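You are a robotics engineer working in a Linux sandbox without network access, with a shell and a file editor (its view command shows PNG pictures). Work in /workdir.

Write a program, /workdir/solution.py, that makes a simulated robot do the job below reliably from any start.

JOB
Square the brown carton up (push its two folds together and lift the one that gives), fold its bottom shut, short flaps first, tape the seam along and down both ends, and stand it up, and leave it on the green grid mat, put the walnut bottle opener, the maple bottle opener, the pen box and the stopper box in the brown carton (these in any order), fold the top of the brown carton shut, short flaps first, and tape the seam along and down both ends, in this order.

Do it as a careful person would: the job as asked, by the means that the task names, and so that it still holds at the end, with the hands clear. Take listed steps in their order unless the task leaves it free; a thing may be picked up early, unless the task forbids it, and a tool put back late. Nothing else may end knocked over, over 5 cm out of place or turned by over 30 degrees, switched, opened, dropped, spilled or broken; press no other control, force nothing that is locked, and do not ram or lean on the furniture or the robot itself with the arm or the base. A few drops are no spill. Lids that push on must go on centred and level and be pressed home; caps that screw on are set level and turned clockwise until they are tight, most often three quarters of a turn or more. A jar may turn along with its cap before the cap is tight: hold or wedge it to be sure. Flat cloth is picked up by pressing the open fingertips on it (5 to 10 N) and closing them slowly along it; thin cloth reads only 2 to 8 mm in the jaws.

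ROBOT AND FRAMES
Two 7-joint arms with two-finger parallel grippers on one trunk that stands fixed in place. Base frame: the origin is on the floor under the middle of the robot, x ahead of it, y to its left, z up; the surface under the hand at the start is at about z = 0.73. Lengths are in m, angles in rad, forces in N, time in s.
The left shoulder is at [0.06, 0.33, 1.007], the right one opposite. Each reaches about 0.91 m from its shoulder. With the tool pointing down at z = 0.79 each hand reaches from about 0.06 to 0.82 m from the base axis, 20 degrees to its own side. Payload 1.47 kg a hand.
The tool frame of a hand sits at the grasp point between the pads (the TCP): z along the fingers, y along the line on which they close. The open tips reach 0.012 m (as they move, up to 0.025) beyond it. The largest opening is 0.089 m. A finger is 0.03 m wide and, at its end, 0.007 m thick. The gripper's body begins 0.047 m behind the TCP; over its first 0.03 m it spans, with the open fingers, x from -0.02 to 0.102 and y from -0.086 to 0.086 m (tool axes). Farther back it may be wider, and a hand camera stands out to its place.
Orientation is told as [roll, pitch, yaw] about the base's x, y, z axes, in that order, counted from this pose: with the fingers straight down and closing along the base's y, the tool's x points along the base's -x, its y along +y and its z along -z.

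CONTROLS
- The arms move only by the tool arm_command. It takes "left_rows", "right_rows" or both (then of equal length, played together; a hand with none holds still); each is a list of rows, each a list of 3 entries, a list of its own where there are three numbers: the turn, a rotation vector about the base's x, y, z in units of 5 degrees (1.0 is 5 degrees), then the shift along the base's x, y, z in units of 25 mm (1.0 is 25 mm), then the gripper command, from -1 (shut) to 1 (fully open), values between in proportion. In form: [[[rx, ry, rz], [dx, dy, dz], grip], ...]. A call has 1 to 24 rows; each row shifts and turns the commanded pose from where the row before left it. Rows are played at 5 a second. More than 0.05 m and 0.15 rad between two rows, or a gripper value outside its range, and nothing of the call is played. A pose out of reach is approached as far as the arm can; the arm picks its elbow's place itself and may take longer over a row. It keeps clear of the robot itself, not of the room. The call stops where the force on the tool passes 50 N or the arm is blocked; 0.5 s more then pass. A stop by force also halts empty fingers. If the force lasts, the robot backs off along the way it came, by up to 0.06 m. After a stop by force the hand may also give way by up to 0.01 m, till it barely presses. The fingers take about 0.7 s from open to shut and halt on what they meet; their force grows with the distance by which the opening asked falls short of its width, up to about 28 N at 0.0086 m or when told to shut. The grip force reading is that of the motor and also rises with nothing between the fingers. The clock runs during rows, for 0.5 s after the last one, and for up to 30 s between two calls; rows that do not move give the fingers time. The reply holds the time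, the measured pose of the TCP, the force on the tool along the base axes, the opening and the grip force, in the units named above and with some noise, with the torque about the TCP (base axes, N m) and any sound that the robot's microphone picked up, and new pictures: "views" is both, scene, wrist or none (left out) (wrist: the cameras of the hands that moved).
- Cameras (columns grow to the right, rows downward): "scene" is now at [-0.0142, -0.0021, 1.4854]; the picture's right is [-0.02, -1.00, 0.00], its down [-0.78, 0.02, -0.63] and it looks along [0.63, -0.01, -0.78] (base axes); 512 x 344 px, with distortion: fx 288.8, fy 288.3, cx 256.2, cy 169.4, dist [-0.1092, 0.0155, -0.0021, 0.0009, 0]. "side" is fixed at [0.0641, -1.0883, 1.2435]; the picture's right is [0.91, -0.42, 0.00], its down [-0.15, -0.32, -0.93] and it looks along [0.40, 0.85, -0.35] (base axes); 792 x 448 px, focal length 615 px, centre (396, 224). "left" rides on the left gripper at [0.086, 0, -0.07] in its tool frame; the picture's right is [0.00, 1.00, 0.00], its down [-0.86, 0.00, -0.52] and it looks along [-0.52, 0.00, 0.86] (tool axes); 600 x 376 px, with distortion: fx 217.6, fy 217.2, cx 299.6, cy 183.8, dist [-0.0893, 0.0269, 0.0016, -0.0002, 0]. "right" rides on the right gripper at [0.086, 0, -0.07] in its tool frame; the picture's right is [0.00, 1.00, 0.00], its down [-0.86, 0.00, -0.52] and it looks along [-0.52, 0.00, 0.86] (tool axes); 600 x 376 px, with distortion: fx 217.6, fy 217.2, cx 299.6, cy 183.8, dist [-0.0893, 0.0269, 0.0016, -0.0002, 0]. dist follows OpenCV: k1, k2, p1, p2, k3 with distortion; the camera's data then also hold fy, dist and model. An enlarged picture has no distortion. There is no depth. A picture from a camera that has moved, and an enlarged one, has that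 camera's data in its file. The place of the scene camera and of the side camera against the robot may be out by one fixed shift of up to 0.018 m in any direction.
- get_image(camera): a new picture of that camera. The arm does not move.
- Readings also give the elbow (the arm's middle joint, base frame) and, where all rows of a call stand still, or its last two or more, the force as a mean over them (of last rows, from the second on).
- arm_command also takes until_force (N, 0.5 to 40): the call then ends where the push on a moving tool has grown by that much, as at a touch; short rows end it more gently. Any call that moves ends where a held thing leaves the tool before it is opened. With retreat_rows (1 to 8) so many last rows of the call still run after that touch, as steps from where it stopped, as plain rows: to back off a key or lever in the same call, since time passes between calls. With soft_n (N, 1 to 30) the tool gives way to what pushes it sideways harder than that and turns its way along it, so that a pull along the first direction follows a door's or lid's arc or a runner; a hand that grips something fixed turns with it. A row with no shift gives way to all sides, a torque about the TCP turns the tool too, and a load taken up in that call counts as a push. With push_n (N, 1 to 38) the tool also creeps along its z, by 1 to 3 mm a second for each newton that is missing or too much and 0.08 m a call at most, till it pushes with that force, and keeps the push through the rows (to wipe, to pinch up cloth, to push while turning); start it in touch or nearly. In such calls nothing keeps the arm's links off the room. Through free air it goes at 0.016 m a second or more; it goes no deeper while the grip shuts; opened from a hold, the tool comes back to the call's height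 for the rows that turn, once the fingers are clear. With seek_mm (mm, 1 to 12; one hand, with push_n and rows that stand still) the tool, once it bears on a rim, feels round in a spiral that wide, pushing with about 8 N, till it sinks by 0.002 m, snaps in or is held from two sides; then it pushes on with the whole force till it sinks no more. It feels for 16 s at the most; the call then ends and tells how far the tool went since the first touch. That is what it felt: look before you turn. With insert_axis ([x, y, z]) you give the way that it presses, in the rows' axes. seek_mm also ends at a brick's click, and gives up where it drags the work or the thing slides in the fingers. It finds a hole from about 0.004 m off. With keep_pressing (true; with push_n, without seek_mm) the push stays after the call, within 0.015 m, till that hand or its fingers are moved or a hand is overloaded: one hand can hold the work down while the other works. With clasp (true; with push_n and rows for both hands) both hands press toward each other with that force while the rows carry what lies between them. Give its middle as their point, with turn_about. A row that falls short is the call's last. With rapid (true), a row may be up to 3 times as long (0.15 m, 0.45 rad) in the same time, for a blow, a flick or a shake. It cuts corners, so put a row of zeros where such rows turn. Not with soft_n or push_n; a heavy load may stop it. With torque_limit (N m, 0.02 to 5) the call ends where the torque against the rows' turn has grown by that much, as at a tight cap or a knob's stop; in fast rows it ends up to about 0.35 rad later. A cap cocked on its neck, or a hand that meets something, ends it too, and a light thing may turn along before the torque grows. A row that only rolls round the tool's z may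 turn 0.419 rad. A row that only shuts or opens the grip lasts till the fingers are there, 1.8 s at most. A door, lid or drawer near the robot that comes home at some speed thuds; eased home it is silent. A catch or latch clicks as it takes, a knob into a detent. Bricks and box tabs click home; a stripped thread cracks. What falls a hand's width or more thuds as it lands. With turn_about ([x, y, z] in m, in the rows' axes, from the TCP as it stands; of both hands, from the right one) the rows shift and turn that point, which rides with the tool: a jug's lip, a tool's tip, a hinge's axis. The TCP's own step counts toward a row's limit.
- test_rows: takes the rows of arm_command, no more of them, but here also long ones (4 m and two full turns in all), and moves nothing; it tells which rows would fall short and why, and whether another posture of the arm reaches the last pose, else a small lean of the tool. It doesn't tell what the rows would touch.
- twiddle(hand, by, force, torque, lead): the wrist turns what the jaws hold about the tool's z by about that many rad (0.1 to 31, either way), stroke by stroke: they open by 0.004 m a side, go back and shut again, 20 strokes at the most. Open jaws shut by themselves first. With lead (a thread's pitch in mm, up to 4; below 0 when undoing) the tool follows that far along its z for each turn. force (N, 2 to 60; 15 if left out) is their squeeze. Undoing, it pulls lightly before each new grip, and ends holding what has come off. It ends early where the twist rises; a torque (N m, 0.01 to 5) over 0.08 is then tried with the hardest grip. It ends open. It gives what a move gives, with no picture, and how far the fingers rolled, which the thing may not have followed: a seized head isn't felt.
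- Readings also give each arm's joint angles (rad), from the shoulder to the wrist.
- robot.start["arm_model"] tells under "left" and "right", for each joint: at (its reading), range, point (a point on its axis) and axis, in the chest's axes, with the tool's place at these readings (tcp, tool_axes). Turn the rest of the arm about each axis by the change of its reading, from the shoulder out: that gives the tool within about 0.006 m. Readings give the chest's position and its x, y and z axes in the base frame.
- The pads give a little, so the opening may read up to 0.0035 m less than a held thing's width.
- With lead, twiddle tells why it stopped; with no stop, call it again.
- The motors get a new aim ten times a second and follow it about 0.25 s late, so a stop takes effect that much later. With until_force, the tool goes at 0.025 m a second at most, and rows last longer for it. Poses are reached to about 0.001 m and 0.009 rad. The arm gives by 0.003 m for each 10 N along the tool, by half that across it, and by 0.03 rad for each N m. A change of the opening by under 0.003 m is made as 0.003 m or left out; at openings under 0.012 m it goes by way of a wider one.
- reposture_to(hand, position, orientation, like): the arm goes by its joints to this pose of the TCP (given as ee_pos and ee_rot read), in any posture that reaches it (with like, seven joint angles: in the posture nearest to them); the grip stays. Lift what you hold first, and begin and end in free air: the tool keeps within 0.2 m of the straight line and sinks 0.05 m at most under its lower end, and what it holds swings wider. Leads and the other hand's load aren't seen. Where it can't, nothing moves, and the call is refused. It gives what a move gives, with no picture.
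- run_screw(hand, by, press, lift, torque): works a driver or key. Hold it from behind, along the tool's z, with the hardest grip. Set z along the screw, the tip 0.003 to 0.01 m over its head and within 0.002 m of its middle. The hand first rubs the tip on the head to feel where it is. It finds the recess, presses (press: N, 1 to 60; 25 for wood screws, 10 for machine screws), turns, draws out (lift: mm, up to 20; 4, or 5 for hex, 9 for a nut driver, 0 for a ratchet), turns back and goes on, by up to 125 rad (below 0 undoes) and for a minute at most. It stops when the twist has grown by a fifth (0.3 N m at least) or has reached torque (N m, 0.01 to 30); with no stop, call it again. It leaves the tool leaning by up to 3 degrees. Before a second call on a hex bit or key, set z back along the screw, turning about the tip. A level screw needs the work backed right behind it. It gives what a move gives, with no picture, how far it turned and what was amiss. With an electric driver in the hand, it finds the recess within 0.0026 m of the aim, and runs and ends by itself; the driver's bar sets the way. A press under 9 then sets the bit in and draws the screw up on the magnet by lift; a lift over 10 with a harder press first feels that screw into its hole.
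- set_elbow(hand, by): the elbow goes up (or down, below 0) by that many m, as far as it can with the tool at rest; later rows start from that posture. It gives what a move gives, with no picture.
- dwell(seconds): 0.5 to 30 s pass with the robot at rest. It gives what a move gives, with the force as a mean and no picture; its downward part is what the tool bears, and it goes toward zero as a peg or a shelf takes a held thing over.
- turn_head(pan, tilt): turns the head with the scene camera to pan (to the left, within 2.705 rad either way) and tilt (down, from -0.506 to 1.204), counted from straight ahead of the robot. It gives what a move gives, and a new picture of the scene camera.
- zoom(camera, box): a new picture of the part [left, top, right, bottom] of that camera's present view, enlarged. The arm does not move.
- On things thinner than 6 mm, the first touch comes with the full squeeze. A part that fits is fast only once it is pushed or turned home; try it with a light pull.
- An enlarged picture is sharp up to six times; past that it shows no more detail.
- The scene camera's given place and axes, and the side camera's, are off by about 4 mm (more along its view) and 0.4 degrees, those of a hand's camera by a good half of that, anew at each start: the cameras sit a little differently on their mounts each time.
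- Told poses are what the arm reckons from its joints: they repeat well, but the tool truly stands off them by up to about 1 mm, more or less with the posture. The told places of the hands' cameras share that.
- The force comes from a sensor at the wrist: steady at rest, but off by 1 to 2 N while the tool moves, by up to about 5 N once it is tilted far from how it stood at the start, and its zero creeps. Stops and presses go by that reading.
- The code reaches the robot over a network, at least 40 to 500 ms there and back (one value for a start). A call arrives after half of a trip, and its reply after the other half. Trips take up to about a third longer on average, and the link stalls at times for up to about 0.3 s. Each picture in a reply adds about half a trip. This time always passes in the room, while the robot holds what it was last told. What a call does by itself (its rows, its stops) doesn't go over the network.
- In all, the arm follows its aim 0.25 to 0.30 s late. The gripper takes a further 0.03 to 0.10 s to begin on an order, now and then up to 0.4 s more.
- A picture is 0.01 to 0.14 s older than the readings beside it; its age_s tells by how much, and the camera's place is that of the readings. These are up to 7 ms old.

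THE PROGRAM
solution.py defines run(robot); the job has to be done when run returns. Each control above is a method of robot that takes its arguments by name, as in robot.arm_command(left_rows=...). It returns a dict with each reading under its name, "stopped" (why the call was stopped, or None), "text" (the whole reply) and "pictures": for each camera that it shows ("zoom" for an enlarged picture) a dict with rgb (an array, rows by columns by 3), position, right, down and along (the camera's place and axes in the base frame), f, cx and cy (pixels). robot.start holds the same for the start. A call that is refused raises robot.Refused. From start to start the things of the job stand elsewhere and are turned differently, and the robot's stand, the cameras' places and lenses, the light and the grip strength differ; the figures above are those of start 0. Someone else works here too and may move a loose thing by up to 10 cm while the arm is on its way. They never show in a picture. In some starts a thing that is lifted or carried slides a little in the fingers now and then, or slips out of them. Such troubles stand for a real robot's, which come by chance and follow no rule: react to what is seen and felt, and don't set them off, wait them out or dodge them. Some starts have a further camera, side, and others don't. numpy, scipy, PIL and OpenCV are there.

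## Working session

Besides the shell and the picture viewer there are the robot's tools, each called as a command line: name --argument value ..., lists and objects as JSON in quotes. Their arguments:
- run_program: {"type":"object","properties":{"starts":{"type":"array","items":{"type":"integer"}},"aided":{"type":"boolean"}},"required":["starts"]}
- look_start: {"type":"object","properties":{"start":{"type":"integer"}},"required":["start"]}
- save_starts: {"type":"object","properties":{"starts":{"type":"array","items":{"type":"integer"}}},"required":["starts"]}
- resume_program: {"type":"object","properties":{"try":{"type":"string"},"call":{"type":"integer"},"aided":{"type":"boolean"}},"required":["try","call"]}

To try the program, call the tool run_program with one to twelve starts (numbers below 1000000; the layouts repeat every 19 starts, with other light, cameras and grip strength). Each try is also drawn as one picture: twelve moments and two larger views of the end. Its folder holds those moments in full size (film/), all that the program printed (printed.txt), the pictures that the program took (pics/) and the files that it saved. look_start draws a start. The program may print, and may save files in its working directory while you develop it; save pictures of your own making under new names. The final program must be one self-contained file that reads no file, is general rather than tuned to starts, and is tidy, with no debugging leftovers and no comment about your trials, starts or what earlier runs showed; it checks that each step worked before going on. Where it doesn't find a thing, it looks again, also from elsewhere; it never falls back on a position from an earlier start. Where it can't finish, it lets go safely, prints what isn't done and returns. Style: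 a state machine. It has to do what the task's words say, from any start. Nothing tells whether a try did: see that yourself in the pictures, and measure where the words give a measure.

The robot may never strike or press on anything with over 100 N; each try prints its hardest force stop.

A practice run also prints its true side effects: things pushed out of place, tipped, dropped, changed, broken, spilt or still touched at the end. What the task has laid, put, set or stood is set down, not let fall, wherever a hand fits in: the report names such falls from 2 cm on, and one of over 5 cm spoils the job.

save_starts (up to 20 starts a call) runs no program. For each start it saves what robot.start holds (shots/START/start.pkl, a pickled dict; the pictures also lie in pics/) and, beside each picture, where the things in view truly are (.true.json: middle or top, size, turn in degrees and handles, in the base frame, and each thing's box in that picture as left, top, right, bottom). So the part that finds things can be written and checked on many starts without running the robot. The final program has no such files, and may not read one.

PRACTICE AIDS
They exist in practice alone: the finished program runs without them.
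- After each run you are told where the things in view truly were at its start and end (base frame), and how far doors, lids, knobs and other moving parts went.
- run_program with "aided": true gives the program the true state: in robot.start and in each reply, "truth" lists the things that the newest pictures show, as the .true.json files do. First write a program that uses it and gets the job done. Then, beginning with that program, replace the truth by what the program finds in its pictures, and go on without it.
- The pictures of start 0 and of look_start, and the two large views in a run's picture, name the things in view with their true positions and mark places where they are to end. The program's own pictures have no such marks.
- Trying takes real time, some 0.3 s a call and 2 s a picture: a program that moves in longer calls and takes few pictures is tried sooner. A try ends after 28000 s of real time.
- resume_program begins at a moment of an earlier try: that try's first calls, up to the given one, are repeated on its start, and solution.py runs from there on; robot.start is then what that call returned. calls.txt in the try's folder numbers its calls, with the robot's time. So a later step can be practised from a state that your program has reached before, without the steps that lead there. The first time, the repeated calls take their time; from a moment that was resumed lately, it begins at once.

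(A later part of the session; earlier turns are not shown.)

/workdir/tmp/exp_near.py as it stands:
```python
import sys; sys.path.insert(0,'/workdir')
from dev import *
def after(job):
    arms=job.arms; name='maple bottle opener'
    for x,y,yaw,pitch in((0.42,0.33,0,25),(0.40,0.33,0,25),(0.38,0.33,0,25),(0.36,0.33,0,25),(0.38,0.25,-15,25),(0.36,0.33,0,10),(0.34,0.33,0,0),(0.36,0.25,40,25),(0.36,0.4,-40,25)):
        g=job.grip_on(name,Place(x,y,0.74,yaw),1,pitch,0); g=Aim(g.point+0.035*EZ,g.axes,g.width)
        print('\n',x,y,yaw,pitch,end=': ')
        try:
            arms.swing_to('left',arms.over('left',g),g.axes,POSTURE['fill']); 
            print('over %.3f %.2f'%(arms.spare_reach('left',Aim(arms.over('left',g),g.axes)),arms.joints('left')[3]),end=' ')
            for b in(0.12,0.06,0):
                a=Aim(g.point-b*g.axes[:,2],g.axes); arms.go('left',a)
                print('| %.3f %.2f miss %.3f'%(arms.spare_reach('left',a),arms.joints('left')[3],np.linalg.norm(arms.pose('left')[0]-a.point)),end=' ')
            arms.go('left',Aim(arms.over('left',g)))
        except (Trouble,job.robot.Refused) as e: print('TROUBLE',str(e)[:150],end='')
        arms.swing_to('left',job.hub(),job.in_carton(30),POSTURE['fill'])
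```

```bash
cd /workdir && ls && wc -l src/*.py && cat solution.py | head -20
```

```text
__pycache__
dev.py
exp_drop.py
exp_flip.py
exp_gundrop.py
exp_gunfar.py
exp_overfold.py
exp_short.py
exp_sq.py
exp_square.py
lib.py
main.py
pics
runs
shots
solution.py
src
start0
tapelib.py
tmp
tools
   404 src/a_base.py
   142 src/b_things.py
   368 src/c_eyes.py
  1030 src/d_job.py
  1944 total
import sys; sys.path[:0]=['/workdir','/workdir/tmp']
from dev import *
import exp_near
def run(robot): drive(robot,resume='/workdir/runs/104_start258/m172_pick.pkl',until='pick',snaps=False,after=exp_near.after)
```

```bash
cd /workdir && diff -r tmp/src_101 src | head -300
```

```text
diff -r tmp/src_101/a_base.py src/a_base.py
21c21,22
< WRIST, REACH = 0.247, 0.705
---
> # How far the wrist is behind the TCP, and its least and greatest distance from the shoulder.
> WRIST, FOLDED, REACH = 0.247, 0.217, 0.705
198a200,204
> 
>     def leeway(self, hand, aim):
>         """How far the arm stays from being stretched out or folded up, on the last of its way to a grip."""
>         spare = [self.spare_reach(hand, Aim(aim.point - back * aim.axes[:, 2], aim.axes)) for back in (0, 0.06, 0.12)]
>         return min(*spare, REACH - FOLDED - max(spare))
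diff -r tmp/src_101/d_job.py src/d_job.py
39c39
<         # The goods still to pack and their places; a free spot within easy reach; how the present one is held.
---
>         # The goods still to pack and their places; where one was last laid down; how the present one is held.
41c41
<         self.spot = self.choice = self.held = None
---
>         self.spot = self.pitch = self.held = None
827c827,828
<             if self.arms.spare_reach('left', aim) < 0.005 or choice[0] * place.ex @ back > cos(35):
---
>             leeway = self.arms.leeway('left', aim)
>             if leeway < 0.003 or choice[0] * place.ex @ back > cos(35):
829c830
<             return (1000 * min(self.room_at_carton(aim), 0.012) + 100 * min(self.arms.spare_reach('left', aim), 0.04)
---
>             return (1000 * min(self.room_at_carton(aim), 0.012) + 100 * min(leeway, 0.04)
834a836,857
>     def neighbours(self):
>         """The outlines of the carton and of the goods that wait behind the present one."""
>         shapes = [good_shape(name, self.goods[name]) for name in self.waiting[1:]]
>         return np.vstack([footprint(shape) for shape in (*shapes, standing_shape(self.box, OPEN)[:1])])
> 
>     def free_spot(self):
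>         """A clear place at which the held good can be laid down, and then be gripped as the carton needs it."""
>         name, others = self.waiting[0], self.neighbours()
>         long, wide, _ = GOODS[name].size
> 
>         def merit(place):
>             gap = min(clearance(place, (long, wide), others), clearance(place, (0.05, wide + 0.02), others))
>             if gap < 0.005:
>                 return gap - 1
>             grips = [self.grip_on(name, place, 1, pitch, 0) for pitch in (self.pitch, GOODS[name].pitch)]
>             room = min(min(self.room_at_carton(grip), self.arms.leeway('left', grip)) for grip in grips)
>             return (min(room, 0.04) + min(gap, 0.03) - 0.03 * np.linalg.norm(place.point - self.hub())
>                     - 0.0001 * abs(place.yaw + 45))
> 
>         grid = product(np.arange(-0.08, 0.13, 0.02), np.arange(0.26, 0.45, 0.02), range(-105, 46, 30))
>         return max((Place(*self.mat.at(x, y, 0), yaw) for x, y, yaw in grid), key=merit)
> 
842c865
<             choice = self.best_grip(name, place, (15, 25, 35, 45), (0, 7, -7, 14, -14))
---
>             choice = self.best_grip(name, place, range(5, 46, 10), (0, 7, -7, 14, -14))
855c878,882
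<         arms.go('left', Aim(grip.point - 0.06 * grip.axes[:, 2], grip.axes), step=0.02)
---
>         # The fingers open less beside a close neighbour, and at every other try, in case one has come there unseen.
>         gap = clearance(place, (0.07, GOODS[name].size[1]), self.neighbours())
>         if gap < 0.022 or self.visits[self.stage('review_goods')] % 2:
>             grip.width -= 0.011
>         arms.go('left', Aim(grip.point - 0.06 * grip.axes[:, 2], grip.axes, grip.width), step=0.02)
859,860c886
<         self.spot = self.spot or place
<         self.choice, self.last_known = choice, 'hand'
---
>         self.pitch, self.last_known = choice[1], 'hand'
891,895c917,919
<         """Lays a good where the first one lay, within easy reach. One that is on edge is tilted, to lie down."""
<         arms, name = self.arms, self.waiting[0]
<         way, pitch, _ = self.choice
<         place = Place(*self.spot.point, self.spot.yaw + (0 if way * self.spot.ex @ vec(0.9, -0.4, 0) > 0 else 180))
<         level, *tilted = (self.grip_on(name, place, way, pitch, roll) for roll in (0, 45, -45))
---
>         """Lays a good down within easy reach. One that is on edge is tilted, to lie down."""
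>         arms, name, place = self.arms, self.waiting[0], self.free_spot()
>         level, *tilted = (self.grip_on(name, place, 1, self.pitch, roll) for roll in (0, 45, -45))
987c1011
<         self.choice = 1, pitch, 0
---
>         self.pitch = pitch
```

```bash
cd /workdir && sed -n 1,420p src/d_job.py
```

```text
# ---------------------------------------------------------------- the job

STEPS = ('square the carton', 'fold and tape its bottom', 'stand it up on the mat',
         *(f'put the {name} in' for name in GOODS), 'fold and tape its top', 'leave the tape gun in its place')

# The state that takes over after trouble in a state; any other state is tried again.
FALLBACK = {
    'survey': 'review_mat',
    **dict.fromkeys(('make_room', 'square', 'upend', 'overfold'), 'review'),
    **dict.fromkeys(('short_flaps', 'straighten', 'long_flaps', 'shut', 'check_tape', 'turn_over', 'shift_carton',
                     'seek_good'), 'review_carton'),
    **dict.fromkeys(('first_end', 'seam', 'last_end', 'down_end'), 'leave_seam'),
    **dict.fromkeys(('take_gun', 'fetch_gun', 'draw_gun', 'flip_gun', 'topple_gun', 'lift_gun', 'put_gun'),
                    'review_gun'),
    **dict.fromkeys(('pick', 'draw_good', 'fetch', 'stow', 'retrieve'), 'review_goods'),
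}
MOST_VISITS = 16


class Job:
    """The state machine: each state is a method that returns the name of the next one."""

    def __init__(self, robot):
        self.robot = robot
        self.arms = Arms(robot)
        self.eyes = Eyes(robot, self.arms)
        self.visits = Counter()
        self.done = set()
        self.mat = self.box = self.work = self.flaps = None
        self.upright = self.barred = self.holding_flaps = False
        # The gun: where it lies and belongs; the hand's lean on it, and its pose as planned with and as first seen.
        self.gun = self.gun_home = self.hold = self.first_seen = None
        self.lean = UPRIGHT
        # Taping: each hand's force in free air, the height at which the roller presses, and where the seam ends.
        self.free = {}
        self.ride = self.far = None
        # The goods still to pack and their places; where one was last laid down; how the present one is held.
        self.waiting, self.goods = list(GOODS), {}
        self.spot = self.pitch = self.held = None
        # Where the present good was last known to be; the carton's inside before it came, and its place in there.
        self.last_known = 'table'
        self.contents = self.inside = None

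    def stage(self, state):
        """What the visits of a state are counted by."""
        return state, self.upright, len(self.waiting)

    def step(self, state):
        """Runs one state and names the next."""
        self.visits[self.stage(state)] += 1
        if self.visits[self.stage(state)] > MOST_VISITS:
            return 'give_up'
        try:
            return getattr(self, state)()
        except (Trouble, self.robot.Refused) as trouble:
            print(f'{state}: {trouble}')
            return FALLBACK.get(state, state)

    # -- after trouble

    def back_off(self, *hands):
        """Lowers what the hands hold till it stands, opens them a little, draws them back and parks them."""
        arms = self.arms
        for hand in hands:
            arms.sync(hand)
            if arms.loads.pop(hand, None):
                arms.shift(hand, (TABLE - arms.point[hand][2]) * EZ, step=0.005, touch=4)
        arms.move(**{hand: [Aim(width=min(arms.width(hand) + 0.02, WIDEST), rows=4)] for hand in hands})
        back = {hand: arms.point[hand] - 0.04 * arms.axes[hand][:, 2] for hand in hands if arms.point[hand][2] < 1.04}
        if back:
            with suppress(Trouble, self.robot.Refused):
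                arms.move(step=0.02, **{hand: [Aim(point), Aim(vec(*point[:2], max(1.04, point[2])))]
                                        for hand, point in back.items()})
        arms.park(*hands)

    def draw_in(self, hand, name, body, way):
        """Presses the fingertips on a body that lies too far off to be gripped, and drags it some way nearer."""
        arms = self.arms
        tips = vec(*body.mean(axis=0)[:2], body[:, 2].max() + 0.006)
        back = arms.homeward(hand, tips)
        axes = leaning(-back, back, 55)
        touch = Aim(tips - axes @ vec(-FINGER_HALF, 0, tip_reach(0)), axes, 0.015)
        if arms.spare_reach(hand, touch) < 0:
            raise Trouble(f'the {name} is out of reach')
        arms.swing_to(hand, arms.over(hand, touch), axes, POSTURE['park'][hand])
        arms.go(hand, Aim(touch.point + 0.03 * EZ, width=touch.width), touch, step=0.02, rest=3)
        arms.press(hand, -EZ, 6, arms.force(hand), 1500, 0.018)
        arms.shift(hand, way * back, step=0.005)
        arms.go(hand, Aim(arms.point[hand] + 0.03 * EZ), Aim(arms.over(hand, touch)))

    def review_mat(self):
        """Takes the hands back over the table, to look for the mat afresh."""
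        for hand in HANDS[::-1]:
            self.arms.swing_to(hand, LOOKOUT[hand], HAND_DOWN, POSTURE['lookout'][hand])
        return 'survey'

    def review(self):
        """Sees how far the carton has been opened and stood up."""
        self.back_off(*HANDS)
        self.box = self.eyes.any_carton(self.mat)
        if self.box.point[2] > TABLE:
            return 'overfold'
        return 'upend' if self.box.shear > 35 else 'make_room'

    def review_carton(self):
        """Sees where the carton stands and how far its flaps are folded."""
        self.back_off(*HANDS)
        self.holding_flaps = False
        self.box, self.flaps = self.eyes.standing_carton(self.box, OPEN, SHORTS_IN, HALF_SHUT, SHUT, free='left')
        if abs(self.box.shear - 90) > 8 and max(self.flaps) < 25 and not self.upright:
            return 'overfold'
        if apart(self.box, self.work) > 0.03:
            return 'shift_carton'
        if self.upright and self.waiting:
            return 'seek_good'
        if min(self.flaps) > 75:
            return 'check_tape'
        if min(self.flaps) > 22:
            return 'shut'
        return 'straighten' if self.barred else 'short_flaps'

    def review_gun(self):
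        """Puts the gun back if it is still held; otherwise sees where it lies."""
        if 'right' in self.arms.loads and self.gun.rest == 'plate':
            return 'put_gun'
        self.back_off('right')
        self.gun = self.eyes.gun(Place(*(self.gun_home.point + 0.1 * EX), 0), (0.28, 0.3), free='right')
        return 'take_gun'

    def review_goods(self):
        """Lays a good that is still held back on the table; otherwise sees to the carton."""
        if 'left' not in self.arms.loads:
            return 'review_carton'
        self.arms.go('left', Aim(vec(*self.arms.point['left'][:2], self.hub()[2])), step=0.02)
        return 'fetch'

    def give_up(self):
        """Sets down what the hands hold and takes them away."""
        last = [move for hand, move in zip(HANDS, (self.fetch, self.put_gun)) if hand in self.arms.loads]
        for move in (*last, lambda: self.back_off(*HANDS)):
            with suppress(Trouble, self.robot.Refused):
                move()
        return 'report'

    # -- looking round

    def see_carton(self, *expected):
        """Finds the standing carton anew; it has to be square, at the work place, and folded about as expected."""
        box, flaps = self.eyes.standing_carton(self.box, *expected)
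        self.box = Place(*box.point, box.yaw)
        if abs(box.shear - 90) > 8 or np.abs(flaps - np.array(expected)).min(axis=0).max() > 25:
            raise Trouble('the carton is not folded as it should be')
        if apart(box, self.work) > 0.035:
            raise Trouble('the carton is not at the work place')
        return self.box

    def find_good(self, name):
        return self.eyes.good(name, Place(*self.mat.at(0.04, 0.38, 0), 0), (0.28, 0.33), free='left')

    def survey(self):
        """Sees the mat with each hand's camera from both sides, which trues the cameras."""
        arms, eyes = self.arms, self.eyes
        lane = {'left': 0.05, 'right': -0.3}
        arms.move(**{hand: [Aim(vec(0.45, lane[hand], 1.03), HAND_DOWN, WIDEST)] for hand in HANDS})
        views = [eyes.glance(hand) for hand in HANDS]
        for hand in HANDS:
            arms.swing_to(hand, vec(0.62, lane[hand], 1.03), tool(-EZ, EX), POSTURE['park'][hand])
            views.append(eyes.glance(hand))
        arms.park(*HANDS)
        eyes.face_table()
        self.mat = eyes.calibrate(views)
        return 'find_things'

    def find_things(self):
        """Finds the goods and the gun."""
        self.goods = {name: self.find_good(name) for name in GOODS}
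        self.gun = self.gun_home = self.eyes.gun(Place(*self.mat.at(0, -0.35, 0), 0), (0.2, 0.16), free='right')
        self.box = Place(*self.mat.at(0, 0.075, 0), 0, FLAT_SHEAR)
        return 'make_room'

    def obstacles(self):
        """The outlines of the loose things on the table."""
        shapes = [good_shape(name, place) for name, place in self.goods.items()] + [gun_shape(self.gun_home)]
        return np.vstack([footprint(shape) for shape in shapes])

    def goods_edge(self):
        """The y of the goods' rightmost corner."""
        return min(good_shape(name, place)[0][:, 1].min() for name, place in self.goods.items())

    def work_place(self, slack, z):
        """Where both hands reach the carton best, at most some way before the mat's middle, and clear of the goods."""
        x, y, _ = self.mat.point
        return Place(np.clip(0.55, x - slack, x + 0.04),
                     np.clip(-0.15, y - 0.04, min(y + 0.09, self.goods_edge() - 0.145)), z, WORK_YAW)

    # -- squaring

    def make_room(self):
        """Slides the flat carton till there is room for the fingers at both of its folds."""
        arms, mat, obstacles = self.arms, self.mat.point, self.obstacles()
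        flat = self.box = self.eyes.lying_carton(self.box, free='left')
        centre = flat.at(0, -0.075, 0)

        def moved(x, y, yaw):
            return Place(*(centre + vec(x, y, 0)), flat.yaw + yaw)

        def room(place):
            away = FLAT[1] / 2 + 0.023
            gaps = [clearance(Place(*place.at(0, side * away, 0), place.yaw), (0.1, 0.03), obstacles)
                    for side in (1, -1)]
            return min(*gaps, arms.spare_reach('left', Aim(place.at(0, away, 0.17), HAND_DOWN)))

        def depth(place):
            return prism(place, rectangle(*FLAT), 0, 0)[:, 0].max()

        def merit(slide):
            place = moved(*slide)
            swept = min(clearance(moved(*(share * slide)), FLAT, obstacles) for share in (0.25, 0.5, 0.75, 1))
            if swept < least or depth(place) > deepest or place.point[0] < mat[0] - 0.09:
                return -1
            return (min(room(place), 0.016) - 0.04 * np.linalg.norm(slide[:2])
                    - 0.0001 * abs(slide[2]) - 0.00005 * abs(place.yaw))

        now = moved(0, 0, 0)
        if room(now) > 0.005:
            return 'square'
        least, deepest = min(0.005, clearance(now, FLAT, obstacles)), max(depth(now), mat[0] + 0.14)
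        slides = vec(*product(np.arange(-0.1, 0.045, 0.01), np.arange(-0.08, 0.085, 0.01), range(-16, 17, 4)))
        goal = moved(*max(slides, key=merit))
        if room(goal) < room(now) + 0.003:
            if room(now) > 0:
                return 'square'
            raise Trouble('there is no room at the folds of the flat carton')
        top = (2 * BOARD + tip_reach(0.08)) * EZ
        arms.go('right', Aim(centre + 0.2 * EZ, tool(-EZ, flat.ex), 0.08), Aim(centre + top + 0.03 * EZ))
        arms.go('right', Aim(centre + top + 0.004 * EZ), step=0.015, rest=3)
        arms.press('right', -EZ, 8, arms.force('right'), 2500, 0.015)
        arms.go('right', Aim(arms.point['right'] + goal.point - centre, tool(-EZ, goal.ex)), step=0.005, swing=0.03)
        arms.shift('right', 0.15 * EZ)
        arms.park('right')
        return 'make_room'

    def square(self):
        """Pushes the folds together with the sides of the fingers till the carton gives, and opens it past square."""
        arms, mat, flat = self.arms, self.mat.point, self.box
        corner = flat.at(0, -0.11, 0)
        fold = {'left': flat.at(0, 0.11, 0),
                'right': corner + 0.15 * (sin(flat.shear) * EZ - cos(flat.shear) * flat.ey)}
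        out = {hand: SIDE[hand] * flat.ey for hand in HANDS}
        beside = {hand: vec(*fold[hand][:2], max(TABLE, fold[hand][2] - 0.012)) + 0.021 * out[hand] for hand in HANDS}
        for hand in HANDS:
            arms.swing_to(hand, beside[hand] + 0.17 * EZ, tool(-EZ, out[hand]), POSTURE['fold'][hand])
        if apart(flat, self.eyes.lying_carton(flat, above='left')) > 0.012:
            raise Trouble('the flat carton has been moved')
        arms.move(**{hand: [Aim(beside[hand] + 0.08 * EZ, width=0.05)] for hand in HANDS})
        arms.approach(**{hand: [Aim(beside[hand] + 0.025 * EZ)] for hand in HANDS})
        arms.shift('left', -0.003 * out['left'])
        if not arms.shift('right', -0.026 * out['right'], step=0.001, touch=4):
            raise Trouble('the folds were not where they were seen')
        arms.shift('right', -0.005 * out['right'], rest=2)

        contact = vec(-0.015, 0, 0.018)
        axes = dict(arms.axes)
        offset = {hand: arms.point[hand] + axes[hand] @ contact - fold[hand] for hand in HANDS}
        left_end = min(self.goods_edge() - 0.065, max(0.0, mat[1] + 0.11))
        stage = vec(np.clip(0.57 + 0.4 * left_end, mat[0] - 0.08, mat[0] + 0.09), left_end - 0.22, TABLE)

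        def hold(opened, raised, lean, carried):
            """Both hands at the folds, with the carton opened and its front wall raised about their corner."""
            yaw = turn(EZ, -flat.yaw * carried)
            along, pivot = yaw @ flat.ey, corner + (stage - corner) * carried
            left = pivot + yaw @ offset['left'] + 0.22 * (cos(raised) * along + sin(raised) * EZ)
            right = pivot + yaw @ offset['right'] + 0.15 * (sin(opened - raised) * EZ - cos(opened - raised) * along)
            left_axes, right_axes = turn(np.cross(EZ, along), lean) @ yaw @ axes['left'], yaw @ axes['right']
            return Aim(left - left_axes @ contact, left_axes), Aim(right - right_axes @ contact, right_axes)

        def through(*keys):
            for begin, end in zip(vec(*keys), vec(*keys)[1:]):
                count = int(np.abs((end - begin) * [1, 1, 1, 40]).max() / 2.5) + 1
                left, right = zip(*(hold(*key) for key in np.linspace(begin, end, count + 1)[1:]))
                arms.move(left=left, right=right)

        def gives(*keys):
            """The carton may snap open with a jolt that stops the move, so the push that remains is what tells."""
            with suppress(Trouble):
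                through(*keys)
            return np.linalg.norm(arms.force('left')) < 16

        # The carton gives most readily while its folds are level; if it holds out, they are rocked.
        shut, level = (flat.shear, 0, 0, 0), (52, 21, 0, 0)
        if not gives(shut, level) and not gives(level, (58, 18, 0, 0), (58, 30, 0, 0), level):
            through(level, shut)
            arms.move(step=0.003, **{hand: [Aim(beside[hand] + 0.025 * EZ)] for hand in HANDS})
            raise Trouble('the carton did not give')
        try:
            through(level, (65, 36, 8, 0.5), (90, 45, 10, 1), (115, 52, 10, 1),
                    (105, 42, 14, 1), (98, 25, 22, 1), (95, 8, 24, 1))
        finally:
            arms.shift('right', -0.06 * EY, step=0.004)
            arms.shift('left', 0.025 * EY, step=0.003)
        arms.move(left=[Aim(arms.point['left'] + vec(0, 0.03, 0.12)), Aim(arms.point['left'] + vec(-0.05, 0.12, 0.25))],
                  right=[Aim(arms.point['right'] + vec(0, -0.03, 0.08)), Aim(arms.point['right'] + vec(0, -0.1, 0.15))])
        arms.park('right')
        self.box = Place(stage[0], stage[1] + 0.11, TABLE, 0, 60)
        return 'upend'

    def upend(self):
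        """Takes the lying carton by its upper bottom flap and stands it on its top flaps."""
        arms = self.arms
        box = self.eyes.lying_carton(self.box)
        if box.shear < 35:
            raise Trouble('the carton has not stayed open')
        hinge = box.at(-HALF_HIGH, 0.04 - HALF_WIDE * cos(box.shear), 0.15 * sin(box.shear) + 0.005)

        def pitched(degrees):
            return box.axes @ turn(EY, degrees) @ turn(EZ, -45) @ tool(EX, -EY)

        flap = hinge + box.axes @ vec(-0.064, 0, 0.003)
        raised = hinge + box.axes @ turn(EY, 25) @ vec(-0.064, 0, 0)
        ahead = pitched(25)[:, 2]
        arms.swing_to('left', vec(0.52, flap[1] + 0.03, 1.02), pitched(25), POSTURE['upend'])
        arms.go('left', Aim(flap - 0.07 * ahead + 0.07 * EZ, width=0.08), Aim(flap - 0.06 * ahead), Aim(flap),
                step=0.02)
        arms.go('left', *(Aim(flap + (raised - flap) * k, width=0.08 * (1 - k), rows=2) for k in (0.25, 0.5, 0.75, 1)),
                rest=4)
        x = 0.06 + max(self.mat.point[0] - 0.085, min(box.point[0], 0.55)) - box.point[0]
        y = 0.07 - HALF_WIDE * cos(box.shear)
        arms.go('left', Aim(raised + 0.02 * box.ex + 0.07 * EZ, pitched(45)),
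                Aim(box.at(x - 0.02, y, 0.27), pitched(80)), Aim(box.at(x + 0.005, y, 0.27), pitched(100)),
                step=0.01, swing=0.05)
        arms.go('left', Aim(box.at(x + 0.005, y, 0.249)), Aim(box.at(x, y, 0.239), pitched(90)), step=0.005, swing=0.05)
        arms.go('left', Aim(width=0.04, rows=4), Aim(box.at(x, y + 0.05, 0.30)), Aim(box.at(x - 0.05, y + 0.25, 0.33)),
                step=0.025)
        centre = box.at(x - HALF_WIDE * sin(box.shear), y - 0.04, ON_FLAPS - TABLE)
        self.box = Place(*centre, box.yaw, box.shear)
        return 'overfold'

    def overfold(self):
        """Bends the upright creases past square, so that they stay so, and sets the carton at the work place."""
        arms = self.arms
        box, _ = self.eyes.standing_carton(self.box, OPEN)

        def hold(place, lift):
            axes = turn(EZ, place.shear - 90) @ leaning(place.ex, -place.ex, 15)
            return {hand: Aim(place.at(0, SIDE[hand] * HALF_LONG, 0.101 + lift), axes) for hand in HANDS}

        for hand, aim in hold(box, 0.085).items():
            arms.swing_to(hand, aim.point, aim.axes, POSTURE['pinch'][hand])
        arms.move(step=0.02, **{hand: [Aim(width=0.05, rows=2), aim, Aim(width=0, rows=5)]
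                                for hand, aim in hold(box, 0).items()})
        work = self.work_place(0.06, box.point[2])
        near = box.point - 0.02 * EX
        keys = [hold(box, 0.01)] + [hold(Place(*near, box.yaw, shear), 0.01) for shear in (140, 90)]
        keys += [hold(Place(*(near + (work.point - near) * k), box.yaw + (work.yaw - box.yaw) * k), 0.01)
                 for k in np.linspace(0.2, 1, 5)]
        arms.move(step=0.015, swing=0.06, **{hand: [key[hand] for key in keys] for hand in HANDS})
        arms.move(step=0.005, **{hand: [aim, Aim(width=0.04, rows=4)] for hand, aim in hold(work, 0).items()})
        arms.move(step=0.02, **{hand: [aim] for hand, aim in hold(work, 0.06).items()})
        self.box = self.work = work
        return 'short_flaps'

    # -- flaps

    def short_flaps(self):
        """Folds both short flaps against each other; the right hand's open fingers end holding both down."""
        arms = self.arms
        box = self.see_carton(OPEN, SHORTS_IN)
        self.done.add('square the carton')

        def on_flap(side, x, angle, radius, gap):
            """A point over the outer face of a short flap."""
            gap += BOARD / 2
            return box.at(x, side * (HALF_LONG - radius * sin(angle) + gap * cos(angle)),
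                          HALF_HIGH - 0.004 + radius * cos(angle) + gap * sin(angle))

        def left(angle, radius=0.0, gap=0.0):
            lean = np.interp(angle, [40, 90], [20, 38])
            axes = leaning(box.ey, box.ey, lean)
            tip = on_flap(1, 0.018, angle, radius + np.interp(angle, [0, 55], [0.06, 0.041]),
                          gap + FINGER_HALF * abs(cos(angle + lean)))
            return Aim(tip - tip_reach(0) * axes[:, 2], axes, 0)

        def right(angle, radius=0.0, gap=0.0):
            tip = on_flap(-1, 0.018, angle, radius + np.interp(angle, [0, 55, 90], [0.065, 0.056, 0.067]), gap)
            return Aim(tip + WIDEST / 2 * box.ey + tip_reach(WIDEST) * EZ, tool(-EZ, box.ex), WIDEST)

        arms.wind('left', Aim(box.at(0.018, HALF_LONG + 0.06, 0.19), left(0).axes, 0))
        arms.wind('right', right(0, 0.082, 0.015))
        arms.move(left=[left(0, 0.042, 0.02)], right=[right(0, 0.047, 0.015)])
        arms.move(left=[left(0, 0, 0.015)], right=[right(0, 0, 0.015)], step=0.02)
        both = np.linspace(0, 55, 12)
        if arms.move(left=[left(a) for a in both], right=[right(a) for a in both], touch=12):
            self.barred = True
            raise Trouble('the short flaps are barred')
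        arms.go('left', *(left(a) for a in np.linspace(60, 96, 8)))
        arms.go('right', *(right(a) for a in np.linspace(60, 93, 8)), rest=2)
        arms.go('left', Aim(arms.point['left'] + 0.02 * EZ + 0.01 * box.ey), Aim(box.at(0.0, HALF_LONG + 0.06, 0.15)),
                step=0.02)
        return 'long_flaps'

    def pinch_flap(self, side, angle, *keys):
        """Pinches a long flap at its edge, and leads it through some places of the carton and angles of its own."""
        def pinch(box, angle, lift=0.0):
            roll = turn(box.ey, -side * angle)
            return Aim(box.at(side * HALF_WIDE, 0, HALF_HIGH) + roll @ ((FLAP + lift) * EZ), roll @ tool(-EZ, -box.ey))

        above = pinch(self.box, angle, 0.07)
        self.arms.swing_to('right', above.point, above.axes, POSTURE['fold']['right'])
        self.arms.go('right', Aim(width=0.05, rows=4), pinch(self.box, angle), Aim(width=0, rows=5),
                     *(pinch(*key) for key in keys), Aim(width=0.05, rows=4), pinch(*keys[-1], 0.07),
                     step=0.012, swing=0.05)

    def straighten(self):
        """Bends each long flap back a little, since one that leans in bars the way of the short ones."""
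        self.barred = False
        for side in (1, -1):
            self.pinch_flap(side, 0, (self.box, -16), (self.box, -3))
        return 'review_carton'
```

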